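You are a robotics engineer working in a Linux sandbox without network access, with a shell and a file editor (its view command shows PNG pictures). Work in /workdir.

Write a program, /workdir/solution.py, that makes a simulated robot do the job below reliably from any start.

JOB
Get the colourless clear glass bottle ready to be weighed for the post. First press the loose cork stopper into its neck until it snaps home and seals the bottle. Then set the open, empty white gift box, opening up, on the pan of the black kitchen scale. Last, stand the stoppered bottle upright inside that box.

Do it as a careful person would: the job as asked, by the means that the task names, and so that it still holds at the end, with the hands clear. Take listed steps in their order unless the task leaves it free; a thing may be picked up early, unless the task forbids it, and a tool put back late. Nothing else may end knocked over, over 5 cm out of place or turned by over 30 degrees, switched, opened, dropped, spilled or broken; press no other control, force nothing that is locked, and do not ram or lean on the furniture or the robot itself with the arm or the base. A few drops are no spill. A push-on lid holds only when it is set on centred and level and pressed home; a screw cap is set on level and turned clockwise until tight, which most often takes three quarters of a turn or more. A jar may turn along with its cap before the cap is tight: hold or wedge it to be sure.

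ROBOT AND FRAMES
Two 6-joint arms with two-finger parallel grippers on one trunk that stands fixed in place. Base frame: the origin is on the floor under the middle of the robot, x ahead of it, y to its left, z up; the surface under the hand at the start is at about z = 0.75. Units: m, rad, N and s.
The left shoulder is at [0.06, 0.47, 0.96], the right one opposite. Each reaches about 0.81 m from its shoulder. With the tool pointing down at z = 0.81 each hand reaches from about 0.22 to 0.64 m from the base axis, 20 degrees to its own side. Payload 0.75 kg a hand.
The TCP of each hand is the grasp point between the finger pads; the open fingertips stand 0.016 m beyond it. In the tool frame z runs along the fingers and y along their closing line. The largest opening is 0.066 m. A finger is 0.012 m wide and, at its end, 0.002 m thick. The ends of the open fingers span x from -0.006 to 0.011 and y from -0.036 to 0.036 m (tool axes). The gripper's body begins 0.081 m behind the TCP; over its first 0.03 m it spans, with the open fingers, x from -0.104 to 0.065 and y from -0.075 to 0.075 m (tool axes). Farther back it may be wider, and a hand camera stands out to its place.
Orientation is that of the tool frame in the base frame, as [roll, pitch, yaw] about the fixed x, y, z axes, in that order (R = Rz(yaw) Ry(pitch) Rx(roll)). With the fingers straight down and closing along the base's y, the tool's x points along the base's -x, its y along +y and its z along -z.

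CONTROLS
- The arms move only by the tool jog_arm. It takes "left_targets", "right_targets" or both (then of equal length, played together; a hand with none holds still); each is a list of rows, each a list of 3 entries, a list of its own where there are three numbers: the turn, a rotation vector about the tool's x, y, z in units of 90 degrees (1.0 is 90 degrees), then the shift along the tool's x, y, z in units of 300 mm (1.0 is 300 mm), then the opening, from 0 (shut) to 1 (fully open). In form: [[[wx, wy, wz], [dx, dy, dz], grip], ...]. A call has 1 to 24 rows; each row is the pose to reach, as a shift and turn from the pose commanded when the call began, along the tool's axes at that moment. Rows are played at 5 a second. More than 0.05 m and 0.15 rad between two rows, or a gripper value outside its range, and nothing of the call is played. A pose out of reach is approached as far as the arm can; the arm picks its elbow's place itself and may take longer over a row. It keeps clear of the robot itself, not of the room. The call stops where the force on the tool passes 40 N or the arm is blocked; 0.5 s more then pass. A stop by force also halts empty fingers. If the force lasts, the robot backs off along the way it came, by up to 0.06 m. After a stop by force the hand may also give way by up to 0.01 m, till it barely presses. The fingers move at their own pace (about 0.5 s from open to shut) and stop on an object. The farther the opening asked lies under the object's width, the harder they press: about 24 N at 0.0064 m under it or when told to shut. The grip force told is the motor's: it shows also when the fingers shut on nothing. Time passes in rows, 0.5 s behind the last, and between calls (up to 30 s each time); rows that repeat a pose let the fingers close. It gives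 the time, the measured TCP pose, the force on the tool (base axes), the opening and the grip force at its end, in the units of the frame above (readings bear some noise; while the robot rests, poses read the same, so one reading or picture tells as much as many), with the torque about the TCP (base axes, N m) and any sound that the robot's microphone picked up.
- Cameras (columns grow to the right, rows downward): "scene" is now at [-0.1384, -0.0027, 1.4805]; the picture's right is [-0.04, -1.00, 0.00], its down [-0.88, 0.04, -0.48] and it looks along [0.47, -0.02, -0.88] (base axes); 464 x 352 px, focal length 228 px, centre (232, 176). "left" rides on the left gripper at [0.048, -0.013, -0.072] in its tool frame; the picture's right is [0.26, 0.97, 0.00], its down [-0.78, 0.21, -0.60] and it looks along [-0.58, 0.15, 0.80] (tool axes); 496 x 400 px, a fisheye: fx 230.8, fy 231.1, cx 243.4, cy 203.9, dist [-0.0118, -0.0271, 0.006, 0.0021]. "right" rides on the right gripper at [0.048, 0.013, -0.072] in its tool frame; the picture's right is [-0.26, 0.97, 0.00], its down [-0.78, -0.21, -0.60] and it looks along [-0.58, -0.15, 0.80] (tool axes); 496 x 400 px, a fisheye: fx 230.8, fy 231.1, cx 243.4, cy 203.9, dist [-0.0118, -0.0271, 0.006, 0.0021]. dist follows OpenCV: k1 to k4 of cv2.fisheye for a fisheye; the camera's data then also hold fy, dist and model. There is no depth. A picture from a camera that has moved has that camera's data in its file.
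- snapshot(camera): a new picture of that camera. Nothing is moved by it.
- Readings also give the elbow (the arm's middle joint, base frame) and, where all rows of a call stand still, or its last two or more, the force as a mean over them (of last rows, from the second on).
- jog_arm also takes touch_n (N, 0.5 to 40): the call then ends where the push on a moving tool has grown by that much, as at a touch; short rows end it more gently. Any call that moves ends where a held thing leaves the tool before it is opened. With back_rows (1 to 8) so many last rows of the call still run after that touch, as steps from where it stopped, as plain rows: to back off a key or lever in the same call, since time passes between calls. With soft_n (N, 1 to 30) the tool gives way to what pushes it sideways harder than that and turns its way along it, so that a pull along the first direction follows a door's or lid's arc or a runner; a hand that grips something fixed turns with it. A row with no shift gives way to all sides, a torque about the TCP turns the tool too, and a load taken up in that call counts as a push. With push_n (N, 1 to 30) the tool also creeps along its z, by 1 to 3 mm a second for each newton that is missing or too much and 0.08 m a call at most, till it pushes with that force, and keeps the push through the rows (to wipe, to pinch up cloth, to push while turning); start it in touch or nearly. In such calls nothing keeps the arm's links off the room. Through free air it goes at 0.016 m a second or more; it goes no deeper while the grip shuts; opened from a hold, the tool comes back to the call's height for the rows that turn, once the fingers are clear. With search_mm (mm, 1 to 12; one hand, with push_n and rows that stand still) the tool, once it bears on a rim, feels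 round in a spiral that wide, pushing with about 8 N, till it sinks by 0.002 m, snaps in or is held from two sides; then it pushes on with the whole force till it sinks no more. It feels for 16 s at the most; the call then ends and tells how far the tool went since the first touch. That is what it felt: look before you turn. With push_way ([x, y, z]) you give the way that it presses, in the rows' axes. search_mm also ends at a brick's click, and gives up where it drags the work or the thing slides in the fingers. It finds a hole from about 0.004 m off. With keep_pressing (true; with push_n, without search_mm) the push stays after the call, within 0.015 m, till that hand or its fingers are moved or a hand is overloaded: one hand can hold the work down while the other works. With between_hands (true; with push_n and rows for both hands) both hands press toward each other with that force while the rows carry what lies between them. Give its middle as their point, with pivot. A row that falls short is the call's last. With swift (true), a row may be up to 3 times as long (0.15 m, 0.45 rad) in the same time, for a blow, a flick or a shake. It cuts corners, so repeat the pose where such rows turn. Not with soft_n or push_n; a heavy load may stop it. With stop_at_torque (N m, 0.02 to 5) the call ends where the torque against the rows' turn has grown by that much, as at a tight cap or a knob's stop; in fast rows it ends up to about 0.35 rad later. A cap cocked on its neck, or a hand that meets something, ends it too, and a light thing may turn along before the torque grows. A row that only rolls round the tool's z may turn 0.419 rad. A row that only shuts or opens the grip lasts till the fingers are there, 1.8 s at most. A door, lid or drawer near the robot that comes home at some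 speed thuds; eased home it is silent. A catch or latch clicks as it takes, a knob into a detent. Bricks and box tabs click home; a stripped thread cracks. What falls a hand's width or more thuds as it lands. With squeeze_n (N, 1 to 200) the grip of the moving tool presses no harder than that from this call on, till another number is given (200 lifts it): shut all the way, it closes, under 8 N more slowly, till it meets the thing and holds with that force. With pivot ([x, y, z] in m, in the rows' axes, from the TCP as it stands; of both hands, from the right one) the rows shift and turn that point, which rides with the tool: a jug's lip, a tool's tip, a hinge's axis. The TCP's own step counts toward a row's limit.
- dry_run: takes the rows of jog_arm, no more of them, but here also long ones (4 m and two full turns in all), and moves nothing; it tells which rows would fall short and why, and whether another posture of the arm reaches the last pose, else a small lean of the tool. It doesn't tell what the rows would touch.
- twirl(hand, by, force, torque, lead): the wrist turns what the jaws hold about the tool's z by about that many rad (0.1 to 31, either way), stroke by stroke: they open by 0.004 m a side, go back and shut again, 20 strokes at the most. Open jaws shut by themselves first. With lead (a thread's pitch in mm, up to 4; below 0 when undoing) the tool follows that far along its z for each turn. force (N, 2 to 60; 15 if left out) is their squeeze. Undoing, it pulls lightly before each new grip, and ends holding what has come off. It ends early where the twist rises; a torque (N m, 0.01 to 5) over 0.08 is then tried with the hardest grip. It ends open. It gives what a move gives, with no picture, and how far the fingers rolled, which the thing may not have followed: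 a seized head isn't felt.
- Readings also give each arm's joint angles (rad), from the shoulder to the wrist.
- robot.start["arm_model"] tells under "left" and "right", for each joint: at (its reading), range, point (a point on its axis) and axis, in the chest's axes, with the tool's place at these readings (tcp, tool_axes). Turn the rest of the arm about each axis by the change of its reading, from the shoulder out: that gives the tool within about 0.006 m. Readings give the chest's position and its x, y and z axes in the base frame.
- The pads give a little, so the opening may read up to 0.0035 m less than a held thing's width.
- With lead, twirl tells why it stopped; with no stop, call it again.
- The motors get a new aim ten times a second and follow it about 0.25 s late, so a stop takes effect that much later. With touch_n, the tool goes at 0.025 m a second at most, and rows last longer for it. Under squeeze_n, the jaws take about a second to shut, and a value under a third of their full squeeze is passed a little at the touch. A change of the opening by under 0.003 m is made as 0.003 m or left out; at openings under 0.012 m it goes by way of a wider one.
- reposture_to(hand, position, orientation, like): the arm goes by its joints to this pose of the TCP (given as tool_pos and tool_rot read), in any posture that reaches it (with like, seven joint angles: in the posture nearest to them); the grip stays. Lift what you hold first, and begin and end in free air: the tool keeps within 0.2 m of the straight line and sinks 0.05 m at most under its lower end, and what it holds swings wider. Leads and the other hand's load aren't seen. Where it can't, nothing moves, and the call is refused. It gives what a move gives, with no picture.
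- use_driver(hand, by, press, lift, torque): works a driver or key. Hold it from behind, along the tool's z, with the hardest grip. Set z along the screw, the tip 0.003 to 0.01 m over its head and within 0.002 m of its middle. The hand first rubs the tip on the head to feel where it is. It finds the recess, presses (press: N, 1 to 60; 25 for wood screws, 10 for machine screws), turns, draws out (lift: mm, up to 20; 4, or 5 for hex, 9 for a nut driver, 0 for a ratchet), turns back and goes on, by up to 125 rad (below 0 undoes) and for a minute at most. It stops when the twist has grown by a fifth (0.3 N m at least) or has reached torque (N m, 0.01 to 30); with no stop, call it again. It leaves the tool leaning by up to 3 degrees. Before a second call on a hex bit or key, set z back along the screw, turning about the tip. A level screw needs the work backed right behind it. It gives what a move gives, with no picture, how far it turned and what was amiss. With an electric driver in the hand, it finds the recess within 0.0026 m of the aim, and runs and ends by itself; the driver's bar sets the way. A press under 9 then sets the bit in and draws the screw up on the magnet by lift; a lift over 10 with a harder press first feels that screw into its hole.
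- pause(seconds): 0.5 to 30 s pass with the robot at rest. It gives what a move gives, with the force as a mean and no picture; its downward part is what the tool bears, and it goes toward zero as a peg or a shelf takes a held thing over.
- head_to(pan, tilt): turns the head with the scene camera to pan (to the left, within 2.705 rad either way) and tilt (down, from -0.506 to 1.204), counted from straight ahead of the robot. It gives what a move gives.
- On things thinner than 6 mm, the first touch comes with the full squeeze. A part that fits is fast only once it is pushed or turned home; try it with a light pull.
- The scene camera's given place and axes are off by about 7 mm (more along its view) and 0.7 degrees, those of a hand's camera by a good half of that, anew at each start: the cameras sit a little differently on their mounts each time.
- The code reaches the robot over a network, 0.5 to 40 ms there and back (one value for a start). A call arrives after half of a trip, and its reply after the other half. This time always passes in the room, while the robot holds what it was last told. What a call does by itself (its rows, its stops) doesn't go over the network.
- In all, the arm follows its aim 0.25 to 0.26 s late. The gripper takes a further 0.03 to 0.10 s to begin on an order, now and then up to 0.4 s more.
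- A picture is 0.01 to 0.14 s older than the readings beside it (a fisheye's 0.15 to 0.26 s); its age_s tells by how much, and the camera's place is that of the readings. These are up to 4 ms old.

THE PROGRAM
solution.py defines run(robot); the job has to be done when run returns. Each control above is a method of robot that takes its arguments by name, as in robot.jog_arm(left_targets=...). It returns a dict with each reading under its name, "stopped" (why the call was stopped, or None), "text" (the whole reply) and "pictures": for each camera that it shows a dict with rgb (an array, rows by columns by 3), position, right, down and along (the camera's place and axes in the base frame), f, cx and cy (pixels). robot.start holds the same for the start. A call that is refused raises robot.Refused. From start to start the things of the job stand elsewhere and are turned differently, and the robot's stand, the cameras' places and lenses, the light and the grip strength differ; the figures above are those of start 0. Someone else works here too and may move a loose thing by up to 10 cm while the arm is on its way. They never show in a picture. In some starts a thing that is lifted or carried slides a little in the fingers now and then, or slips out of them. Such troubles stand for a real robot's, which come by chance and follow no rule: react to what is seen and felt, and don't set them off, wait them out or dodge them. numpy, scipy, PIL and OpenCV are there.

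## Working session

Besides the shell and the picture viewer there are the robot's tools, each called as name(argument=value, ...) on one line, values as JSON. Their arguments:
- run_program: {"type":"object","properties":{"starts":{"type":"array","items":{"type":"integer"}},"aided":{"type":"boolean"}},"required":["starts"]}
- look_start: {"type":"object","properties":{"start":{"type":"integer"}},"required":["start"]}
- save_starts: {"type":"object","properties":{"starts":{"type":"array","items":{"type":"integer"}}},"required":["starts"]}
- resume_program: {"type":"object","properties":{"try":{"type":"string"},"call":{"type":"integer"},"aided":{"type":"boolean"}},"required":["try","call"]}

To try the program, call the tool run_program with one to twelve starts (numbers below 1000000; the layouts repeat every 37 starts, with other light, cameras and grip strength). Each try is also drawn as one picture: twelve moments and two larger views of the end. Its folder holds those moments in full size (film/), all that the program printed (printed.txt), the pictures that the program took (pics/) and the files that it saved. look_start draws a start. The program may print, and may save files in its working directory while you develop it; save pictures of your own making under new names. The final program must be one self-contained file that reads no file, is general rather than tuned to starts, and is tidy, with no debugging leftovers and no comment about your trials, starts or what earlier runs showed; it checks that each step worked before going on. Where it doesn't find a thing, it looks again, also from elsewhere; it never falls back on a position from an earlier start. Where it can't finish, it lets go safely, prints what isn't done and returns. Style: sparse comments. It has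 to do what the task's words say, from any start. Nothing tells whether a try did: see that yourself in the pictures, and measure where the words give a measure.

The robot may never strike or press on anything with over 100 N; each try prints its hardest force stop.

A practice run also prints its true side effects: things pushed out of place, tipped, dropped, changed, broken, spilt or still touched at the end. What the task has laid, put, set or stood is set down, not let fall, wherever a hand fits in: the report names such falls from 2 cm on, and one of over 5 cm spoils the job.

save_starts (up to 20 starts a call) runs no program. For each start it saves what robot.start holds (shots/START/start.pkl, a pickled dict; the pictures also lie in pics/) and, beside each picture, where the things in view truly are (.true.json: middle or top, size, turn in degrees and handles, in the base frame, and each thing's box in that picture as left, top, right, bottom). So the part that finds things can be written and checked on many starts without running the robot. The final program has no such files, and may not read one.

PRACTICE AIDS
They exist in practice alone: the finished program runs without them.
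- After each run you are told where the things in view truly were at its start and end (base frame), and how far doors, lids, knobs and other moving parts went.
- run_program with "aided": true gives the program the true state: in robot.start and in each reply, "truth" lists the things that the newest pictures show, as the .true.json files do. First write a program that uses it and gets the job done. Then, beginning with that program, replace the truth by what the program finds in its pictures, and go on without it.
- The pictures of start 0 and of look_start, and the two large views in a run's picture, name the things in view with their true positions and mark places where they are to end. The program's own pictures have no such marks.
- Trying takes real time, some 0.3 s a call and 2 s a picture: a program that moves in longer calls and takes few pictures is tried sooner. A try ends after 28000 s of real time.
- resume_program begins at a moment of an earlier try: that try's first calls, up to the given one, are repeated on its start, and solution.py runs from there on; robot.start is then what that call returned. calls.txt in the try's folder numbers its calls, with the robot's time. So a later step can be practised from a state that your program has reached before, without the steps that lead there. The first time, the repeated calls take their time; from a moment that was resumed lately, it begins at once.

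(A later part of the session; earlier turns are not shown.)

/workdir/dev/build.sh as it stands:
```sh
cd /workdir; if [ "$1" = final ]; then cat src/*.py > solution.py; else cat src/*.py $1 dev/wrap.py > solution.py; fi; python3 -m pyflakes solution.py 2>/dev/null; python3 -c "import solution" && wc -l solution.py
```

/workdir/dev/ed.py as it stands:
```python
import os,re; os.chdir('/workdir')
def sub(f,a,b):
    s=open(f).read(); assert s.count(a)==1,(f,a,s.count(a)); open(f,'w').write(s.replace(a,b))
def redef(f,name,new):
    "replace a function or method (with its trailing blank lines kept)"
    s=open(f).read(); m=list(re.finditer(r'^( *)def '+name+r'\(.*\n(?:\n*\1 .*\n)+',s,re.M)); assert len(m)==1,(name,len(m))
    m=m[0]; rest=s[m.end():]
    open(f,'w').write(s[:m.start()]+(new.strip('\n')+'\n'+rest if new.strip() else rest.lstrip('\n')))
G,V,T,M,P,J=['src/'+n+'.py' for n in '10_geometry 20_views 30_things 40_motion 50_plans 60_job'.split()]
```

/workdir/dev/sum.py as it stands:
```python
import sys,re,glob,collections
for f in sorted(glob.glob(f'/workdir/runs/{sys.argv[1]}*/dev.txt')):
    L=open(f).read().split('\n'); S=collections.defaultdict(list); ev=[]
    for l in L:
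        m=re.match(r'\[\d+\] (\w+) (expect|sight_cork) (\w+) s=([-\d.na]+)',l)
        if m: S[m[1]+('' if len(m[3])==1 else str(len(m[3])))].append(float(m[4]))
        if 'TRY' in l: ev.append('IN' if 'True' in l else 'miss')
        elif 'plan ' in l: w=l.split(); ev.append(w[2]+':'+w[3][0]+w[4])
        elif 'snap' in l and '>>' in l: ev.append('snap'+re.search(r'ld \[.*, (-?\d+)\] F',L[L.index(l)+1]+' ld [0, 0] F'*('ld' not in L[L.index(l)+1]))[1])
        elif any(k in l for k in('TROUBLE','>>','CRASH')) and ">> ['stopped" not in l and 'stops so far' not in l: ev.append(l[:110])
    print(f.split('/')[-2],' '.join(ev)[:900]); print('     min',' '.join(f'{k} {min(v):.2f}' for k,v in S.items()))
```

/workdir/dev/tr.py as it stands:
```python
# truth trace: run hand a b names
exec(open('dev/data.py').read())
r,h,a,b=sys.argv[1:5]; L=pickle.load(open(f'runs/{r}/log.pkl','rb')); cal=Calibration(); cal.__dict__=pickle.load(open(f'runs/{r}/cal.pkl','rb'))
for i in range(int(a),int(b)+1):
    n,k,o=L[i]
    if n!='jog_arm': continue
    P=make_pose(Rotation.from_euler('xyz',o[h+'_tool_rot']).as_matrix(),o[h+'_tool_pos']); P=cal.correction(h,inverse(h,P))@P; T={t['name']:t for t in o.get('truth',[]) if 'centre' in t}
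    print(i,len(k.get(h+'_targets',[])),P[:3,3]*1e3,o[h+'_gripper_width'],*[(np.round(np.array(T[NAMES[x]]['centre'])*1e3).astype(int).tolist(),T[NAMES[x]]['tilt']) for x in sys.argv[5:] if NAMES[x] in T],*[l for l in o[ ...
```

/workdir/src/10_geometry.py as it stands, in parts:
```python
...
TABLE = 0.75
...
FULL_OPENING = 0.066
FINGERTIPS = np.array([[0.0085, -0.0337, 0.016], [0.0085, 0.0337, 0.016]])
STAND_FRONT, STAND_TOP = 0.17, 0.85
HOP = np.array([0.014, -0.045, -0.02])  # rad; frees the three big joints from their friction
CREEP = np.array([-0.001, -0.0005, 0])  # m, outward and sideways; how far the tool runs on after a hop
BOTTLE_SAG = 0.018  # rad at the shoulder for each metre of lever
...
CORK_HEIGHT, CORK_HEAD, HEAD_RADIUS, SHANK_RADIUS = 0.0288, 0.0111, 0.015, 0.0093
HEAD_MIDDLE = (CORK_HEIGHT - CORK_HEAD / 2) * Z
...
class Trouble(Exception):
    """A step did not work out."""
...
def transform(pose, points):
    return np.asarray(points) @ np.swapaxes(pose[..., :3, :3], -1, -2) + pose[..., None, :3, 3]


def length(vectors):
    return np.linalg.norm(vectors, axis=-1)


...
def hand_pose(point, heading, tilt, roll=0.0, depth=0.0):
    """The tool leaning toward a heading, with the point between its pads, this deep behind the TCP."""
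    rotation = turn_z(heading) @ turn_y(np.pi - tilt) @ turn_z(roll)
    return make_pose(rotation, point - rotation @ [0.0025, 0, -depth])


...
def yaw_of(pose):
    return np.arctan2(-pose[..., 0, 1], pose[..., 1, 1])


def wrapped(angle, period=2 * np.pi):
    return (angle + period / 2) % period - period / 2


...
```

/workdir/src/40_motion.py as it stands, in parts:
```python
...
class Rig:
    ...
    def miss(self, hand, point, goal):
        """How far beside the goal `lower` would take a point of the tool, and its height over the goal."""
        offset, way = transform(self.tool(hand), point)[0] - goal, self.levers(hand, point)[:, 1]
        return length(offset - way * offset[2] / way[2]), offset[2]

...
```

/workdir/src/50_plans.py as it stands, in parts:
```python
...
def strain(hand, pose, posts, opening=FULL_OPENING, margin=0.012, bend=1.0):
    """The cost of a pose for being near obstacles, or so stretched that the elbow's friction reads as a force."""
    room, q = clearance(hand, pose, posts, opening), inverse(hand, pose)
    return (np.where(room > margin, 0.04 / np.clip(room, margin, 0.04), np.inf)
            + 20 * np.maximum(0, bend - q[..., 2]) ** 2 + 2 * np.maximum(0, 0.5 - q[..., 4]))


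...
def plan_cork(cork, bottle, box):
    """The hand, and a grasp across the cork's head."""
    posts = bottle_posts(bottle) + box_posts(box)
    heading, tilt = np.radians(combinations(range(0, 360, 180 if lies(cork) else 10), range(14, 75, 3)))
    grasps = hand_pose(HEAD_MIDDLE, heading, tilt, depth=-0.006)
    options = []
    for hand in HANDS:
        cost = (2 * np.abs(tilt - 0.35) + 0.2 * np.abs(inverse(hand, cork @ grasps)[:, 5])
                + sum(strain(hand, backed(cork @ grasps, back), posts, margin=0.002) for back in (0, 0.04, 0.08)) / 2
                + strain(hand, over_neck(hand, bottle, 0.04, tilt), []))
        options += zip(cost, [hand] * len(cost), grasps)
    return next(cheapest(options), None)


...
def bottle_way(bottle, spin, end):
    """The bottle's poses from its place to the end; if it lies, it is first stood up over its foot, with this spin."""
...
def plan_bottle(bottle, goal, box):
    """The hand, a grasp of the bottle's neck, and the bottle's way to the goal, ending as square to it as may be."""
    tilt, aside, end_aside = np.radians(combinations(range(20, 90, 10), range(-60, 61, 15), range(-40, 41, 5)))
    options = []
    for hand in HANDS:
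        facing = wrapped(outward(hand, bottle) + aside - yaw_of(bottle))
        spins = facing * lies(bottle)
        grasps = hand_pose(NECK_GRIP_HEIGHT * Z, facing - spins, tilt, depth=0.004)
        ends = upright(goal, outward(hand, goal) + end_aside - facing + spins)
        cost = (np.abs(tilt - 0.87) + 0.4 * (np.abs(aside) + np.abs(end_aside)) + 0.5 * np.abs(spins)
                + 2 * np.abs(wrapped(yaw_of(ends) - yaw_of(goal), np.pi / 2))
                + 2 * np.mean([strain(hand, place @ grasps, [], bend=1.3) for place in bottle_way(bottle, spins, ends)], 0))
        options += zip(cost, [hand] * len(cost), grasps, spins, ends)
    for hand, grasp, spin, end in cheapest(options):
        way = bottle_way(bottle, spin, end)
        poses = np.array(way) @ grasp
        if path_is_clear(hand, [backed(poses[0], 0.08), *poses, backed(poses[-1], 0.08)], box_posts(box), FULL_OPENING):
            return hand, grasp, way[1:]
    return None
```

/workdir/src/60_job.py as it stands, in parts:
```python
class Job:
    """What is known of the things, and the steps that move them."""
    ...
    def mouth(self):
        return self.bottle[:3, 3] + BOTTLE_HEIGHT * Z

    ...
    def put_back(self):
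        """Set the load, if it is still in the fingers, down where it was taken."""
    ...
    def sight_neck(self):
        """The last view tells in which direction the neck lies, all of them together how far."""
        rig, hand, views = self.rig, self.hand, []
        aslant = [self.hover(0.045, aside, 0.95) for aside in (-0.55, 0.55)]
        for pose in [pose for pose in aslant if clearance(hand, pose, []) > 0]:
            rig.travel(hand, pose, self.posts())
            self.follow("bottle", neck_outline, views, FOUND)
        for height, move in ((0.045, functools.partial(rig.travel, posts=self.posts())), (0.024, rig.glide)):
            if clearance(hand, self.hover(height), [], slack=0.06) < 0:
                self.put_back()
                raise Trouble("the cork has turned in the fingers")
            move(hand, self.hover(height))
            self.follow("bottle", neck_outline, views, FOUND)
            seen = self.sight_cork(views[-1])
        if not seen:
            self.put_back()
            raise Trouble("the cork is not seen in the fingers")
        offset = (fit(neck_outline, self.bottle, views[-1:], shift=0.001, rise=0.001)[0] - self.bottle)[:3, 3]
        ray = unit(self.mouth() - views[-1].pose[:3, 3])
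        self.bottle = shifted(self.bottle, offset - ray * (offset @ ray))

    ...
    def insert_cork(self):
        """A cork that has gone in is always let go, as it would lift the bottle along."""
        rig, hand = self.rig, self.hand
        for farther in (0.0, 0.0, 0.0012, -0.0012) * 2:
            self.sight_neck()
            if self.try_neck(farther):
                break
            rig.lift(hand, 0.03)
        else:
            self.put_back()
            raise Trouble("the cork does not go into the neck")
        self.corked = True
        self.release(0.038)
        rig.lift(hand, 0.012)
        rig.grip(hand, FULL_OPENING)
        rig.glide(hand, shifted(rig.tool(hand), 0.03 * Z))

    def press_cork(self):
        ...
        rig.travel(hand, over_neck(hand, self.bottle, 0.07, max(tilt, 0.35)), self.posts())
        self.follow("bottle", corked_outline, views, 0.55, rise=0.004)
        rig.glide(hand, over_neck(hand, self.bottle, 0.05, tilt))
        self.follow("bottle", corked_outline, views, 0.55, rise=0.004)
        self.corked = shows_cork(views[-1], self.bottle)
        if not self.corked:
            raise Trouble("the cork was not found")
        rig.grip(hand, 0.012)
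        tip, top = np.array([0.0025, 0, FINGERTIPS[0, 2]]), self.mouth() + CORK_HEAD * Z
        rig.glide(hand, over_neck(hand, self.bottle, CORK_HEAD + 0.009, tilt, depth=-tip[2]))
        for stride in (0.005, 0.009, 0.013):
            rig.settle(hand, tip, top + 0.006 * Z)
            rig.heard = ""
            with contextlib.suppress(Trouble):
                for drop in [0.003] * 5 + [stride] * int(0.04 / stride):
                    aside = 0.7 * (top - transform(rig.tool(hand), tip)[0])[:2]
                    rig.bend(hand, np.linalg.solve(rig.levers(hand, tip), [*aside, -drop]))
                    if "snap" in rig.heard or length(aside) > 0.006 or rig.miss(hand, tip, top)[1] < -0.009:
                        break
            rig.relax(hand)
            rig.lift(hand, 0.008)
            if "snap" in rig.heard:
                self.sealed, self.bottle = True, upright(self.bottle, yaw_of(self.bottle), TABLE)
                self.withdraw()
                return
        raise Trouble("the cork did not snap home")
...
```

```bash
cd /workdir
cat > dev/seat.py <<'E'
import re,glob,ast,numpy as np
rows=[];E=[]
for f in sorted(glob.glob('runs/*/dev.txt')):
    r=f.split('/')[1]
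    if r<'012' or r[:3] in('016','018','020','021'): continue
    out=[];mx=0
    for l in open(f):
        if ' held [' in l:
            a=[np.array(ast.literal_eval(x)) for x in re.findall(r'\[[-\d., e]+,[-\d., e]+\]',l)]; t=np.radians(a[1][0])
            h=a[0][[0,2]]-23.25*np.array([np.sin(t),np.cos(t)])-[2.5,6]
        if 'TRY' in l:
            out.append('(%.1f,%.1f)%s'%(*h,'+' if 'True' in l else 'x')); mx=max(mx,np.hypot(*h))
    if out: rows.append((mx,r,out))
rows.sort(reverse=True)
for x in rows[:16]: print('%.1f'%x[0],x[1],*x[2])
print(len(rows),np.round(np.percentile([x[0] for x in rows],[25,50,75]),1))
E
python3 dev/seat.py; grep -A8 "TRY True" runs/024_start90/dev.txt | cut -c1-150 | head -5; grep -B3 "TRY True" runs/024_start90/dev.txt | cut -c1-150; python3 dev/tr.py 024_start90 left 133 166 cork | awk 'NR%2{$2="";print}' | tr -s ' '; awk '/TROUBLE/{f=1} f&&/== press_cork/{g=1} g{print} g&&/snap/{exit}' runs/024_start90/dev.txt | cut -c1-110 | awk 'NR<8||NR%2'
```

```text
16.7 017_start18 (2.3,5.4)x (3.4,6.1)x (2.7,6.2)x (13.2,10.2)+
11.8 024_start90 (1.2,8.4)x (2.4,11.6)+
10.5 019_start55 (-1.3,3.7)x (-0.7,7.0)x (1.3,10.4)+
9.0 024_start84 (-1.0,1.0)x (1.9,4.1)x (5.0,7.4)x
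8.0 022_start61 (3.4,7.3)+
7.2 012_start15 (1.0,5.2)x (0.2,7.2)+
7.0 022_start64 (-4.1,5.4)x (-4.3,5.6)+
6.6 023_start61 (0.1,1.6)x (1.8,3.5)x (3.5,5.6)+
5.8 022_start67 (2.3,5.3)+
5.6 019_start26 (5.6,-0.6)+
5.1 015_start34 (3.7,-3.6)+
5.1 024_start83 (-1.5,0.8)x (-2.8,4.3)+
4.6 024_start89 (1.0,4.5)+
4.4 019_start40 (0.6,4.3)+
4.0 013_start5 (1.6,3.6)+
3.6 024_start80 (0.7,-3.6)+
71 [1.  1.7 3. ]
[137] TRY True
[139] grip l [0.2702, 0.0307, 1.0628] ld [0, 0, 0] F [2, -7, 6] 0.0385 
[142] grip l [0.2685, 0.0346, 1.0786] ld [-1, 2, 11] F [5, -10, 2] 0.066 
[143] == press_cork 196
[143] plan press left 5
[137] collar try_neck l s=1.06 [0.2712, 0.0323, 0.7516] d [-0.8, 0.6, 3.4] 0 [0.265, 0.031, 0.889] 0
[137] cork try_neck l s=0.69 [0.272, 0.031, 1.0209] d [0.7, 0.0, -0.4] 1 [0.265, 0.03, 1.037] 4
[137] held [12.9, -1.8, 39.4] [20.0, -4.0] tip [-0.7, -0.7, -3.9] mid [-0.5, -1.1, 10.5] true [0.0, -1.0, 10.0] 4
[137] TRY True
133 [ 270.9 31.1 1063.6] 0.0275 ([265, 30, 1037], 4)
135 [ 270.5 30.8 1063. ] 0.0275 ([265, 30, 1037], 4)
139 [ 270.2 30.7 1062.8] 0.0385 ([265, 30, 1037], 3)
141 [ 269.5 34.1 1075.5] 0.0385 ([265, 30, 1037], 3)
143 [ 268.3 35.8 1107.3] 0.066 ([265, 30, 1037], 3)
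147 [ 272.8 28.9 1088. ] 0.066 ([265, 30, 1037], 3)
151 [ 272.3 30.2 1074.9] 0.0123 ([265, 30, 1037], 3)
153 [ 269. 31.7 1070.5] 0.0123 ([265, 30, 1037], 3)
155 [ 272.9 30.5 1073.8] 0.0123 ([265, 30, 1037], 3)
157 [ 270.8 31. 1074.7] 0.0123 ([265, 30, 1037], 3)
159 [ 271.3 32.6 1072.6] 0.0123 ([265, 30, 1037], 3)
161 [ 270.7 29.4 1068.7] 0.0123 ([265, 30, 1037], 3)
163 [ 270.6 30.4 1063.3] 0.0123 ([265, 31, 1026], 0)
165 [ 272.4 29.9 1057.3] 0.0123 ([265, 31, 1026], 0)
[240] == press_cork 0
[240] plan press left 10
[243] corked expect l s=1.20 [0.2714, 0.0328, 0.7521] d [-0.1, 2.0, 1.5] 0 [0.265, 0.031, 0.888] 0
[243] corked follow l s=1.20 [0.2714, 0.0328, 0.7522] d [-0.0, 0.0, 0.1] 0 [0.265, 0.031, 0.888] 0
[246] corked expect l s=1.23 [0.2711, 0.0326, 0.752] d [-0.3, -0.2, -0.2] 0 [0.265, 0.031, 0.888] 0
[246] corked follow ll s=1.20 [0.2713, 0.0326, 0.7518] d [0.2, -0.0, -0.2] 0 [0.265, 0.031, 0.888] 0
[247] grip l [0.273, 0.0305, 1.0796] ld [0, -1, -2] F [-7, 13, -7] 0.0121 
[251] bend l [0.2708, 0.0326, 1.0592] ld [-2, -1, -5] F [2, -2, 6] 0.0121 
[253] bend l [0.2706, 0.0324, 1.0574] ld [-1, -1, -10] F [2, -4, 11] 0.0121 
[255] bend l [0.2707, 0.0325, 1.0572] ld [0, 0, -15] F [-4, 7, 8] 0.0121 
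[257] bend l [0.2707, 0.0325, 1.057] ld [1, 0, -25] F [1, -4, 23] 0.0121 
```

```bash
cd /workdir && cat > dev/land.py <<'E'
import re,glob,ast,numpy as np,cv2,sys
P=[];E={}
for f in sorted(glob.glob('runs/*/dev.txt')):
    r=f.split('/')[1]
    if r<(sys.argv[1] if sys.argv[1:] else '013') or r[:3] in('018','021'): continue
    for l in open(f):
        a=[np.array(ast.literal_eval(x)) for x in re.findall(r'\[[-\d., e]+,[-\d., e]+\]',l)]
        if ' neck ' in l: o=a[0][:2]-[.06,.47]; o/=np.hypot(*o); R=np.array([o,[-o[1],o[0]]])
        if ' held [' in l:
            tip=R@a[2][:2]; tilt=a[1][0]; z=a[2][2]
            if len(a)>4 and 15<z<33: E.setdefault(r,[]).append([*R@(a[4]-a[3])[:2],tilt])
        if 'TRY' in l: P.append((r,*tip,'True' in l,tilt,z))
im=np.full((500,1000,3),255,np.uint8)
for c in (250,750):
    for k in (1,2): cv2.circle(im,(c,250),80*k,(200,200,200))
    cv2.drawMarker(im,(c,250),(0,0,0))
for r,x,y,ok,t,z in P: cv2.circle(im,(int(250+80*x),int(250-80*y)),4,(0,160,0) if ok else (0,0,255),-1 if t<30 else 1)
M=np.array([np.mean(v,0) for v in E.values()])
for x,y,t in M: cv2.circle(im,(int(750+80*x),int(250-80*y)),4,(200,0,0),-1 if t<30 else 1)
cv2.imwrite('v/m.png',im); A=np.array([p[1:] for p in P],float)
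for n,m in (('low',A[:,3]<30),('high',A[:,3]>=30)):
    print(n,m.sum(),'in',A[m,2].mean().round(2),'mean',A[m,:2].mean(0).round(2),'sd',A[m,:2].std(0).round(2),'miss mean',A[m&(A[:,2]==0),:2].mean(0).round(2))
for m in (M[:,2]<30,M[:,2]>=30): print('true-est',M[m,:2].mean(0).round(2),M[m,:2].std(0).round(2),m.sum())
E
python3 dev/land.py
```

```text
low 47 in 0.74 mean [ 1.06 -0.22] sd [2.11 0.82] miss mean [ 1.72 -0.31]
high 44 in 0.75 mean [ 0.81 -0.21] sd [1.22 0.73] miss mean [1.11 0.09]
true-est [-0.08 -0.24] [0.6  0.42] 37
true-est [ 0.15 -0.19] [0.82 0.34] 33
```

View /workdir/v/m.png

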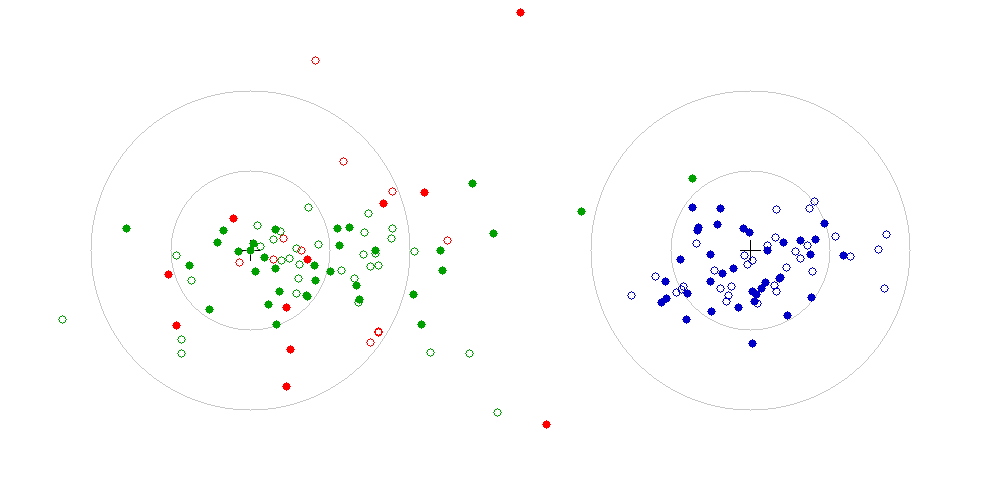

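```bash
cd /workdir && for r in 017 019 020 022 023 024; do python3 dev/ins.py $r; done > /tmp/ins.txt; cat > dev/land2.py <<'E'
import re,ast,numpy as np,cv2
im=np.full((500,1000,3),255,np.uint8); A=[]
for c in (250,750):
    for k in (1,2): cv2.circle(im,(c,250),80*k,(200,200,200))
    cv2.drawMarker(im,(c,250),(0,0,0))
for l in open('/tmp/ins.txt'):
    a=np.array([ast.literal_eval(x) for x in re.findall(r'\[[-\d.,]+\]',l.split('|')[0])]); ok=a[-1,2]<-3
    k=np.argmax(a[:,2]<1.0) or len(a)-1; s=np.clip((a[k-1,2]-.7)/(a[k-1,2]-a[k,2]+1e-9),0,1); p=a[k-1]+s*(a[k]-a[k-1]); A.append([*p[:2],ok,*a[0]])
    cv2.circle(im,(int(250+80*p[0]),int(250-80*p[1])),4,(0,160,0) if ok else (0,0,255),-1)
    cv2.circle(im,(int(750+80*a[0,0]),int(250-80*a[0,1])),4,(0,160,0) if ok else (0,0,255),-1)
A=np.array(A); print(len(A),A.mean(0).round(2),A.std(0).round(2),np.median(A,0).round(2),'miss',A[A[:,2]==0].mean(0).round(2), 'corr',np.corrcoef(A[:,0],A[:,3])[0,1],np.corrcoef(A[:,1],A[:,4])[0,1]); cv2.imwrite('v/m.png',im)
E
python3 dev/land2.py
```

```text
65 [ 0.08  0.04  0.75 -0.13  0.36  4.96] [0.66 0.6  0.43 0.59 0.48 0.75] [ 0.01  0.    1.   -0.3   0.3   5.1 ] miss [ 0.27  0.08  0.   -0.04  0.29  4.91] corr 0.6974519386641558 0.7334435301190088Traceback (most recent call last):
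  File "/workdir/dev/ins.py", line 24, in <module>
    for f in sorted(glob.glob(f'runs/{sys.argv[1]}*/dev.txt')): go(f.split('/')[1],1)
                                                                ~~^^^^^^^^^^^^^^^^^^^
  File "/workdir/dev/ins.py", line 4, in go
    L=pickle.load(open(f'runs/{r}/log.pkl','rb')); cal=Calibration(); cal.__dict__=pickle.load(open(f'runs/{r}/cal.pkl','rb'))
                                                                                               ~~~~^^^^^^^^^^^^^^^^^^^^^^^^^^
FileNotFoundError: [Errno 2] No such file or directory: 'runs/017_start11/cal.pkl'
```

View /workdir/v/m.png

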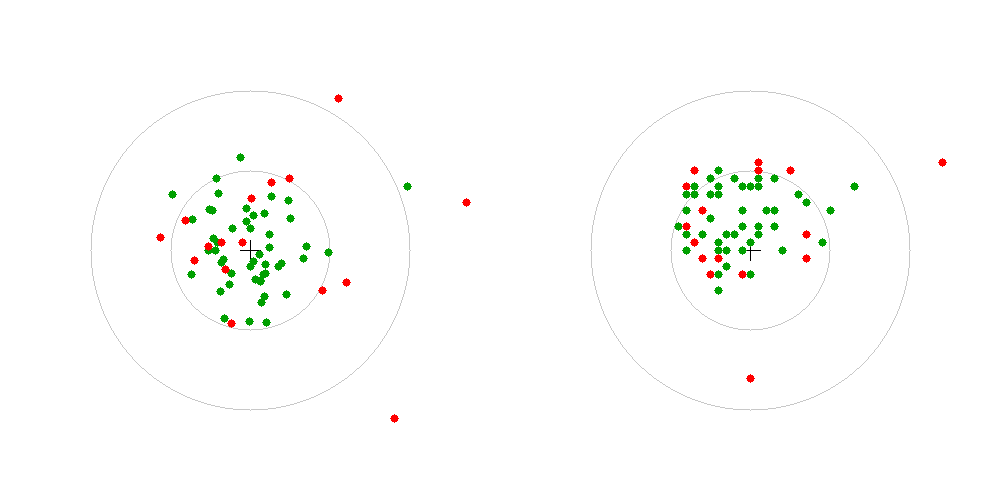

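```bash
cd /workdir && cat > /tmp/e.py <<'E'
exec(open('/workdir/dev/ed.py').read())
sub(G,'CREEP = np.array([-0.001, -0.0005, 0])','CREEP = np.array([-0.0013, -0.0005, 0])')
sub(J,'(0.0, 0.0, 0.0012, -0.0012) * 2','(0.0, 0.0005, -0.001, 0.0012) * 2')
sub(G,'''FINGERTIPS = np''','''PAD_MIDDLE, CORK_GRIP_DEPTH = np.array([0.0025, 0.0, 0.0]), -0.006
FINGERTIPS = np''')
sub(G,'point - rotation @ [0.0025, 0, -depth])','point - rotation @ (PAD_MIDDLE - depth * Z))')
sub(P,'depth=-0.006)','depth=CORK_GRIP_DEPTH)')
sub(J,'tip, top = np.array([0.0025, 0, FINGERTIPS[0, 2]]), self.mouth() + CORK_HEAD * Z\n','''tip, top = PAD_MIDDLE + FINGERTIPS[0, 2] * Z, self.mouth() + CORK_HEAD * Z
        deepest = 0.009 + max(0.0, self.bottle[2, 3] - TABLE)  # a loose cork may stand proud
''')
sub(J,'rig.miss(hand, tip, top)[1] < -0.009','rig.miss(hand, tip, top)[1] < -deepest')
sub(J,'''        if not seen:
            self.put_back()
            raise Trouble("the cork is not seen in the fingers")
''','''        seat = transform(self.cork_in_hand, HEAD_MIDDLE)[0] - PAD_MIDDLE + CORK_GRIP_DEPTH * Z
        if not seen or length(seat[::2]) > 0.007:
            self.put_back()
            raise Trouble("the cork does not sit well in the fingers")
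''')
sub(P,'''        cost = (np.abs(tilt - 0.87) + 0.4 * (np.abs(aside) + np.abs(end_aside)) + 0.5 * np.abs(spins)
                + 2 * np.abs(wrapped(yaw_of(ends) - yaw_of(goal), np.pi / 2))
                + 2 * np.mean([strain(hand, place @ grasps, [], bend=1.3) for place in bottle_way(bottle, spins, ends)], 0))
''','''        strains = [strain(hand, place @ grasps, [], bend=1.3) for place in bottle_way(bottle, spins, ends)]
        cost = (np.abs(tilt - 0.87) + 0.4 * (np.abs(aside) + np.abs(end_aside)) + 0.5 * np.abs(spins)
                + 2 * np.abs(wrapped(yaw_of(ends) - yaw_of(goal), np.pi / 2)) + 2 * np.mean(strains, axis=0))
''')
E
python3 /tmp/e.py; sh dev/build.sh
```

```text
1473 solution.py
```

run_program(starts=[84,90,92,93,94,95,96,97,98,99], aided=true)

```text
start 84: the program ran to its end; ended at 414 s after 351 calls; force stops 0; side effects: none; picture: runs/025_start84/film.png
truly, at the start (base frame, m): clear gift bottle middle [0.388, 0.091, 0.888], turned 170.0 degrees; gift box middle [0.505, 0.087, 0.776], turned 8.0 degrees; kitchen scale pan top [0.368, -0.13, 0.768], turned -90.0 degrees; clear gift bottle stopper middle [0.32, 0.17, 0.764], turned -90.0 degrees; kitchen scale tare button middle [0.264, -0.185, 0.769], slid to -0.0 (shut 0.0, open 0.002); kitchen scale middle [0.35, -0.13, 0.759], turned -90.0 degrees; dial middle [0.61, 0.205, 0.798], turned to 0.0 degrees (shut 0.0, open 355.0)
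truly, at the end (base frame, m): clear gift bottle middle [0.364, -0.13, 0.91], turned 179.0 degrees; gift box middle [0.366, -0.132, 0.794], turned 0.0 degrees; kitchen scale pan top [0.368, -0.13, 0.768], turned -90.0 degrees; gift box top [0.366, -0.132, 0.772], turned 0.0 degrees; clear gift bottle stopper middle [0.364, -0.13, 1.047], turned -37.0 degrees; silver rhinestone strip middle [0.552, -0.37, 0.751], its own corners [[0.446, -0.333, 0.751], [0.442, -0.348, 0.751], [0.661, -0.399, 0.751], [0.665, -0.384, 0.751]], 100% lying open; sponge middle [0.6, 0.35, 0.766]; kitchen scale tare button middle [0.264, -0.185, 0.769], slid to -0.0 (shut 0.0, open 0.002); dial middle [0.61, 0.205, 0.798], turned to 0.0 degrees (shut 0.0, open 355.0); kitchen scale middle [0.35, -0.13, 0.759], turned -90.0 degrees
truly, parts that move: kitchen scale tare button slides from 0 (shut) to 2 (open) mm: -0 at the start, -0 to -0 on the way, -0 at the end; dial turns from 0 (shut) to 355 (open) degrees: 0 at the start, 0 to 0 on the way, 0 at the end
Looking again: the box is not where it was.
Done: the corked bottle stands in the box on the scale.

start 90: the program ran to its end; ended at 276 s after 245 calls; force stops 0; side effects: none; picture: runs/025_start90/film.png
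truly, at the start (base frame, m): clear gift bottle middle [0.265, 0.031, 0.888], turned 117.0 degrees; gift box middle [0.529, 0.004, 0.776], turned 136.0 degrees; kitchen scale pan top [0.418, -0.18, 0.768], turned -90.0 degrees; gift box top [0.529, 0.004, 0.754], turned 136.0 degrees; clear gift bottle stopper middle [0.37, 0.12, 0.764], turned -90.0 degrees; kitchen scale tare button middle [0.314, -0.235, 0.769], slid to -0.0 (shut 0.0, open 0.002); kitchen scale middle [0.4, -0.18, 0.759], turned -90.0 degrees
truly, at the end (base frame, m): clear gift bottle middle [0.418, -0.175, 0.91], turned 90.0 degrees; gift box middle [0.419, -0.178, 0.794], turned 180.0 degrees; kitchen scale pan top [0.418, -0.18, 0.768], turned -90.0 degrees; gift box top [0.419, -0.178, 0.772], turned 180.0 degrees; clear gift bottle stopper middle [0.418, -0.175, 1.047], turned -108.0 degrees; kitchen scale tare button middle [0.314, -0.235, 0.769], slid to -0.0 (shut 0.0, open 0.002); kitchen scale middle [0.4, -0.18, 0.759], turned -90.0 degrees; silver rhinestone strip middle [0.602, -0.42, 0.751], its own corners [[0.496, -0.384, 0.751], [0.492, -0.398, 0.751], [0.711, -0.449, 0.751], [0.715, -0.434, 0.751]], 100% lying open
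truly, parts that move: kitchen scale tare button slides from 0 (shut) to 2 (open) mm: -0 at the start, -0 to -0 on the way, -0 at the end; dial turns from 0 (shut) to 355 (open) degrees: 0 at the start, 0 to 0 on the way, 0 at the end
Done: the corked bottle stands in the box on the scale.

start 92: the program ran to its end; ended at 330 s after 297 calls; force stops 0; side effects: none; picture: runs/025_start92/film.png
truly, at the start (base frame, m): clear gift bottle middle [0.325, -0.037, 0.888], turned 87.0 degrees; gift box middle [0.474, 0.081, 0.776], turned 106.0 degrees; kitchen scale pan top [0.368, -0.18, 0.768], turned -90.0 degrees; gift box top [0.474, 0.081, 0.754], turned 106.0 degrees; clear gift bottle stopper middle [0.32, 0.12, 0.764], turned -90.0 degrees; kitchen scale tare button middle [0.264, -0.235, 0.769], slid to -0.0 (shut 0.0, open 0.002); kitchen scale middle [0.35, -0.18, 0.759], turned -90.0 degrees
truly, at the end (base frame, m): clear gift bottle middle [0.368, -0.175, 0.91], turned 94.0 degrees; gift box middle [0.369, -0.179, 0.794], turned -180.0 degrees; kitchen scale pan top [0.368, -0.18, 0.768], turned -90.0 degrees; gift box top [0.369, -0.179, 0.772], turned -180.0 degrees; clear gift bottle stopper middle [0.368, -0.175, 1.047], turned -140.0 degrees; kitchen scale tare button middle [0.264, -0.235, 0.769], slid to -0.0 (shut 0.0, open 0.002); kitchen scale middle [0.35, -0.18, 0.759], turned -90.0 degrees; silver rhinestone strip middle [0.552, -0.42, 0.751], its own corners [[0.446, -0.383, 0.751], [0.442, -0.398, 0.751], [0.661, -0.449, 0.751], [0.665, -0.434, 0.751]], 100% lying open; sponge middle [0.6, 0.3, 0.766]
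truly, parts that move: kitchen scale tare button slides from 0 (shut) to 2 (open) mm: -0 at the start, -0 to -0 on the way, -0 at the end; dial turns from 0 (shut) to 355 (open) degrees: 0 at the start, 0 to 0 on the way, 0 at the end
Done: the corked bottle stands in the box on the scale.

start 93: the program ran to its end; ended at 328 s after 293 calls; force stops 0; side effects: none; picture: runs/025_start93/film.png
truly, at the start (base frame, m): clear gift bottle middle [0.346, 0.084, 0.888], turned 38.0 degrees; gift box middle [0.53, 0.161, 0.776], turned -113.0 degrees; kitchen scale pan top [0.418, -0.08, 0.768], turned -90.0 degrees; gift box top [0.53, 0.161, 0.754], turned -113.0 degrees; clear gift bottle stopper middle [0.37, 0.22, 0.764], turned -90.0 degrees
truly, at the end (base frame, m): clear gift bottle middle [0.422, -0.077, 0.91], turned -3.0 degrees; gift box middle [0.423, -0.08, 0.794], turned -91.0 degrees; kitchen scale pan top [0.418, -0.08, 0.768], turned -90.0 degrees; gift box top [0.423, -0.08, 0.772], turned -91.0 degrees; clear gift bottle stopper middle [0.422, -0.077, 1.047], turned -147.0 degrees; silver rhinestone strip middle [0.602, -0.32, 0.751], its own corners [[0.496, -0.283, 0.751], [0.492, -0.298, 0.751], [0.711, -0.349, 0.751], [0.715, -0.334, 0.751]], 100% lying open; kitchen scale tare button middle [0.314, -0.135, 0.769], slid to -0.0 (shut 0.0, open 0.002); dial middle [0.66, 0.255, 0.798], turned to 0.0 degrees (shut 0.0, open 355.0)
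truly, parts that move: dial turns from 0 (shut) to 355 (open) degrees: 0 at the start, 0 to 0 on the way, 0 at the end; kitchen scale tare button slides from 0 (shut) to 2 (open) mm: -0 at the start, -0 to -0 on the way, -0 at the end
Done: the corked bottle stands in the box on the scale.

start 94: the program ran to its end; ended at 276 s after 239 calls; force stops 0; side effects: none; picture: runs/025_start94/film.png
truly, at the start (base frame, m): clear gift bottle middle [0.244, 0.057, 0.888], turned -148.0 degrees; gift box middle [0.514, 0.074, 0.776], turned 3.0 degrees; kitchen scale pan top [0.368, -0.13, 0.768], turned -90.0 degrees; gift box top [0.514, 0.074, 0.754], turned 3.0 degrees; clear gift bottle stopper middle [0.32, 0.17, 0.764], turned -90.0 degrees; kitchen scale tare button middle [0.264, -0.185, 0.769], slid to -0.0 (shut 0.0, open 0.002); kitchen scale middle [0.35, -0.13, 0.759], turned -90.0 degrees
truly, at the end (base frame, m): clear gift bottle middle [0.372, -0.139, 0.91], turned -171.0 degrees; gift box middle [0.369, -0.136, 0.794], turned 0.0 degrees; kitchen scale pan top [0.368, -0.13, 0.768], turned -90.0 degrees; gift box top [0.369, -0.136, 0.772], turned 0.0 degrees; clear gift bottle stopper middle [0.372, -0.139, 1.047], turned -99.0 degrees; silver rhinestone strip middle [0.552, -0.37, 0.751], its own corners [[0.446, -0.333, 0.751], [0.442, -0.348, 0.751], [0.661, -0.399, 0.751], [0.665, -0.384, 0.751]], 100% lying open; sponge middle [0.6, 0.35, 0.766]; kitchen scale tare button middle [0.264, -0.185, 0.769], slid to -0.0 (shut 0.0, open 0.002); dial middle [0.61, 0.205, 0.798], turned to 0.0 degrees (shut 0.0, open 355.0); kitchen scale middle [0.35, -0.13, 0.759], turned -90.0 degrees; kitchen timer middle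 [0.61, 0.205, 0.767], turned -80.0 degrees
truly, parts that move: kitchen scale tare button slides from 0 (shut) to 2 (open) mm: -0 at the start, -0 to -0 on the way, -0 at the end; dial turns from 0 (shut) to 355 (open) degrees: 0 at the start, 0 to 0 on the way, 0 at the end
Done: the corked bottle stands in the box on the scale.

start 95: the program ran to its end; ended at 315 s after 277 calls; force stops 0; side effects: none; picture: runs/025_start95/film.png
truly, at the start (base frame, m): clear gift bottle middle [0.294, 0.028, 0.888], turned -28.0 degrees; gift box middle [0.439, 0.044, 0.776], turned 4.0 degrees; kitchen scale pan top [0.368, -0.13, 0.768], turned -90.0 degrees; gift box top [0.439, 0.044, 0.754], turned 4.0 degrees; clear gift bottle stopper middle [0.32, 0.17, 0.764], turned -90.0 degrees; kitchen scale tare button middle [0.264, -0.185, 0.769], slid to -0.0 (shut 0.0, open 0.002); kitchen scale middle [0.35, -0.13, 0.759], turned -90.0 degrees
truly, at the end (base frame, m): clear gift bottle middle [0.376, -0.12, 0.91], turned -85.0 degrees; gift box middle [0.372, -0.122, 0.794], turned 0.0 degrees; kitchen scale pan top [0.368, -0.13, 0.768], turned -90.0 degrees; gift box top [0.372, -0.122, 0.772], turned 0.0 degrees; clear gift bottle stopper middle [0.376, -0.12, 1.047], turned -156.0 degrees; silver rhinestone strip middle [0.552, -0.37, 0.751], its own corners [[0.446, -0.333, 0.751], [0.442, -0.348, 0.751], [0.661, -0.399, 0.751], [0.665, -0.384, 0.751]], 100% lying open; kitchen scale tare button middle [0.264, -0.185, 0.769], slid to -0.0 (shut 0.0, open 0.002); sponge middle [0.6, 0.35, 0.766]; dial middle [0.61, 0.205, 0.798], turned to 0.0 degrees (shut 0.0, open 355.0); kitchen scale middle [0.35, -0.13, 0.759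], turned -90.0 degrees
truly, parts that move: kitchen scale tare button slides from 0 (shut) to 2 (open) mm: -0 at the start, -0 to -0 on the way, -0 at the end; dial turns from 0 (shut) to 355 (open) degrees: 0 at the start, 0 to 0 on the way, 0 at the end
Done: the corked bottle stands in the box on the scale.

start 96: the program ran to its end; ended at 380 s after 318 calls; force stops 0; side effects: none; picture: runs/025_start96/film.png
truly, at the start (base frame, m): clear gift bottle middle [0.246, 0.181, 0.888], turned -86.0 degrees; gift box middle [0.468, 0.126, 0.776], turned -65.0 degrees; kitchen scale pan top [0.368, -0.08, 0.768], turned -90.0 degrees; gift box top [0.468, 0.126, 0.754], turned -65.0 degrees; clear gift bottle stopper middle [0.32, 0.22, 0.764], turned -90.0 degrees
truly, at the end (base frame, m): clear gift bottle middle [0.379, -0.087, 0.91], turned -92.0 degrees; gift box middle [0.371, -0.079, 0.794], turned -91.0 degrees; kitchen scale pan top [0.368, -0.08, 0.768], turned -90.0 degrees; gift box top [0.371, -0.079, 0.772], turned -91.0 degrees; clear gift bottle stopper middle [0.379, -0.087, 1.047], turned -20.0 degrees; dial middle [0.61, 0.255, 0.798], turned to 0.0 degrees (shut 0.0, open 355.0); silver rhinestone strip middle [0.552, -0.32, 0.751], its own corners [[0.446, -0.283, 0.751], [0.442, -0.298, 0.751], [0.661, -0.349, 0.751], [0.665, -0.334, 0.751]], 100% lying open; sponge middle [0.6, 0.4, 0.766]; kitchen timer middle [0.61, 0.255, 0.767], turned -80.0 degrees; kitchen scale tare button middle [0.264, -0.135, 0.769], slid to -0.0 (shut 0.0, open 0.002)
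truly, parts that move: dial turns from 0 (shut) to 355 (open) degrees: 0 at the start, 0 to 0 on the way, 0 at the end; kitchen scale tare button slides from 0 (shut) to 2 (open) mm: -0 at the start, -0 to -0 on the way, -0 at the end
Looking again: stopped in row 3 (right hand): the held thing left the tool.
Done: the corked bottle stands in the box on the scale.

start 97: the program ran to its end; ended at 275 s after 234 calls; force stops 0; side effects: none; picture: runs/025_start97/film.png
truly, at the start (base frame, m): clear gift bottle middle [0.269, 0.146, 0.888], turned 71.0 degrees; gift box middle [0.5, 0.168, 0.776], turned -180.0 degrees; kitchen scale pan top [0.418, -0.08, 0.768], turned -90.0 degrees; gift box top [0.5, 0.168, 0.754], turned -180.0 degrees; clear gift bottle stopper middle [0.37, 0.22, 0.764], turned -90.0 degrees
truly, at the end (base frame, m): clear gift bottle middle [0.415, -0.09, 0.91], turned 80.0 degrees; gift box middle [0.416, -0.085, 0.794], turned -180.0 degrees; gift box top [0.416, -0.085, 0.772], turned -180.0 degrees; clear gift bottle stopper middle [0.415, -0.09, 1.047], turned -64.0 degrees; silver rhinestone strip middle [0.602, -0.32, 0.751], its own corners [[0.496, -0.283, 0.751], [0.492, -0.298, 0.751], [0.711, -0.349, 0.751], [0.715, -0.334, 0.751]], 100% lying open; dial middle [0.66, 0.255, 0.798], turned to 0.0 degrees (shut 0.0, open 355.0); kitchen scale tare button middle [0.314, -0.135, 0.769], slid to -0.0 (shut 0.0, open 0.002); sponge middle [0.65, 0.4, 0.766]
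truly, parts that move: dial turns from 0 (shut) to 355 (open) degrees: 0 at the start, 0 to 0 on the way, 0 at the end; kitchen scale tare button slides from 0 (shut) to 2 (open) mm: -0 at the start, -0 to -0 on the way, -0 at the end
Done: the corked bottle stands in the box on the scale.

start 98: the program ran to its end; ended at 313 s after 296 calls; force stops 0; side effects: none; picture: runs/025_start98/film.png
truly, at the start (base frame, m): clear gift bottle middle [0.348, 0.072, 0.888], turned 91.0 degrees; gift box middle [0.501, 0.108, 0.776], turned -108.0 degrees; kitchen scale pan top [0.368, -0.08, 0.768], turned -90.0 degrees; clear gift bottle stopper middle [0.32, 0.22, 0.764], turned -90.0 degrees; kitchen scale tare button middle [0.264, -0.135, 0.769], slid to -0.0 (shut 0.0, open 0.002); kitchen scale middle [0.35, -0.08, 0.759], turned -90.0 degrees
truly, at the end (base frame, m): clear gift bottle middle [0.365, -0.081, 0.91], turned 89.0 degrees; gift box middle [0.366, -0.079, 0.794], turned -90.0 degrees; kitchen scale pan top [0.368, -0.08, 0.768], turned -90.0 degrees; gift box top [0.366, -0.079, 0.772], turned -90.0 degrees; clear gift bottle stopper middle [0.365, -0.081, 1.047], turned -55.0 degrees; dial middle [0.61, 0.255, 0.798], turned to 0.0 degrees (shut 0.0, open 355.0); silver rhinestone strip middle [0.552, -0.32, 0.751], its own corners [[0.446, -0.283, 0.751], [0.442, -0.298, 0.751], [0.661, -0.349, 0.751], [0.665, -0.334, 0.751]], 100% lying open; sponge middle [0.6, 0.4, 0.766]; kitchen timer middle [0.61, 0.255, 0.767], turned -80.0 degrees; kitchen scale tare button middle [0.264, -0.135, 0.769], slid to -0.0 (shut 0.0, open 0.002)
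truly, parts that move: kitchen scale tare button slides from 0 (shut) to 2 (open) mm: -0 at the start, -0 to -0 on the way, -0 at the end; dial turns from 0 (shut) to 355 (open) degrees: 0 at the start, 0 to 0 on the way, 0 at the end
Done: the corked bottle stands in the box on the scale.

start 99: the program ran to its end; ended at 298 s after 266 calls; force stops 0; side effects: none; picture: runs/025_start99/film.png
truly, at the start (base frame, m): clear gift bottle middle [0.242, 0.15, 0.888], turned 172.0 degrees; gift box middle [0.472, 0.177, 0.776], turned 148.0 degrees; kitchen scale pan top [0.368, -0.08, 0.768], turned -90.0 degrees; gift box top [0.472, 0.177, 0.754], turned 148.0 degrees; clear gift bottle stopper middle [0.32, 0.22, 0.764], turned -90.0 degrees
truly, at the end (base frame, m): clear gift bottle middle [0.374, -0.082, 0.91], turned 166.0 degrees; gift box middle [0.369, -0.086, 0.794], turned 166.0 degrees; kitchen scale pan top [0.368, -0.08, 0.768], turned -90.0 degrees; gift box top [0.369, -0.086, 0.772], turned 166.0 degrees; clear gift bottle stopper middle [0.374, -0.082, 1.047], turned -51.0 degrees; dial middle [0.61, 0.255, 0.798], turned to 0.0 degrees (shut 0.0, open 355.0); sponge middle [0.6, 0.4, 0.766]; silver rhinestone strip middle [0.552, -0.32, 0.751], its own corners [[0.446, -0.283, 0.751], [0.442, -0.298, 0.751], [0.661, -0.349, 0.751], [0.665, -0.334, 0.751]], 100% lying open; kitchen timer middle [0.61, 0.255, 0.767], turned -80.0 degrees; kitchen scale tare button middle [0.264, -0.135, 0.769], slid to -0.0 (shut 0.0, open 0.002)
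truly, parts that move: dial turns from 0 (shut) to 355 (open) degrees: 0 at the start, 0 to 0 on the way, 0 at the end; kitchen scale tare button slides from 0 (shut) to 2 (open) mm: -0 at the start, -0 to -0 on the way, -0 at the end
Done: the corked bottle stands in the box on the scale.
```

```bash
cd /workdir; cp -r src keep/src_025; python3 dev/sum.py 025 | grep -v "^     min" | cut -c1-180; cat > dev/hook_back.py <<'E'

_once=set(); _try=Job.try_neck; _expect=Job.expect
def try_neck(self,f):
    if 'cork' not in _once:
        _once.add('cork'); self.put_back(); raise Trouble('HOOK cork')
    return _try(self,f)
def expect(self,name,*a,**k):
    if (self.load,name) in (('box','scale'),('bottle','box')) and self.load not in _once:
        _once.add(self.load); raise Trouble('HOOK '+self.load)
    return _expect(self,name,*a,**k)
Job.try_neck=try_neck; Job.expect=expect
E
sh dev/build.sh dev/hook_back.py
```

```text
025_start84 cork:l35 IN press:l10 snap-17 relay:l40 [148] TROUBLE the box is not where it was relay:l30 box:r40 bottle:r70
025_start90 cork:l20 IN press:l5 snap-24 box:r30 bottle:r40
025_start92 cork:l26 IN press:r15 snap-29 relay:l10 box:r20 bottle:r40
025_start93 cork:l17 IN press:l5 snap-30 relay:l10 box:r40 bottle:r60
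025_start94 cork:l20 IN press:l0 snap-13 box:r50 bottle:r50
025_start95 cork:l14 miss IN press:l10 snap-15 box:r50 bottle:r50
025_start96 cork:l44 IN press:l0 snap-10 box:r50 [158] TROUBLE stopped in row 3 (right hand): the held thing left the tool box:r50 bottle:l70
025_start97 cork:l20 IN press:l0 snap-14 box:l50 bottle:l80
025_start98 cork:l20 IN press:l10 snap-30 relay:l10 box:r40 bottle:r60
025_start99 cork:l35 miss IN press:l0 snap-28 box:l50 bottle:l70
1484 solution.py
```

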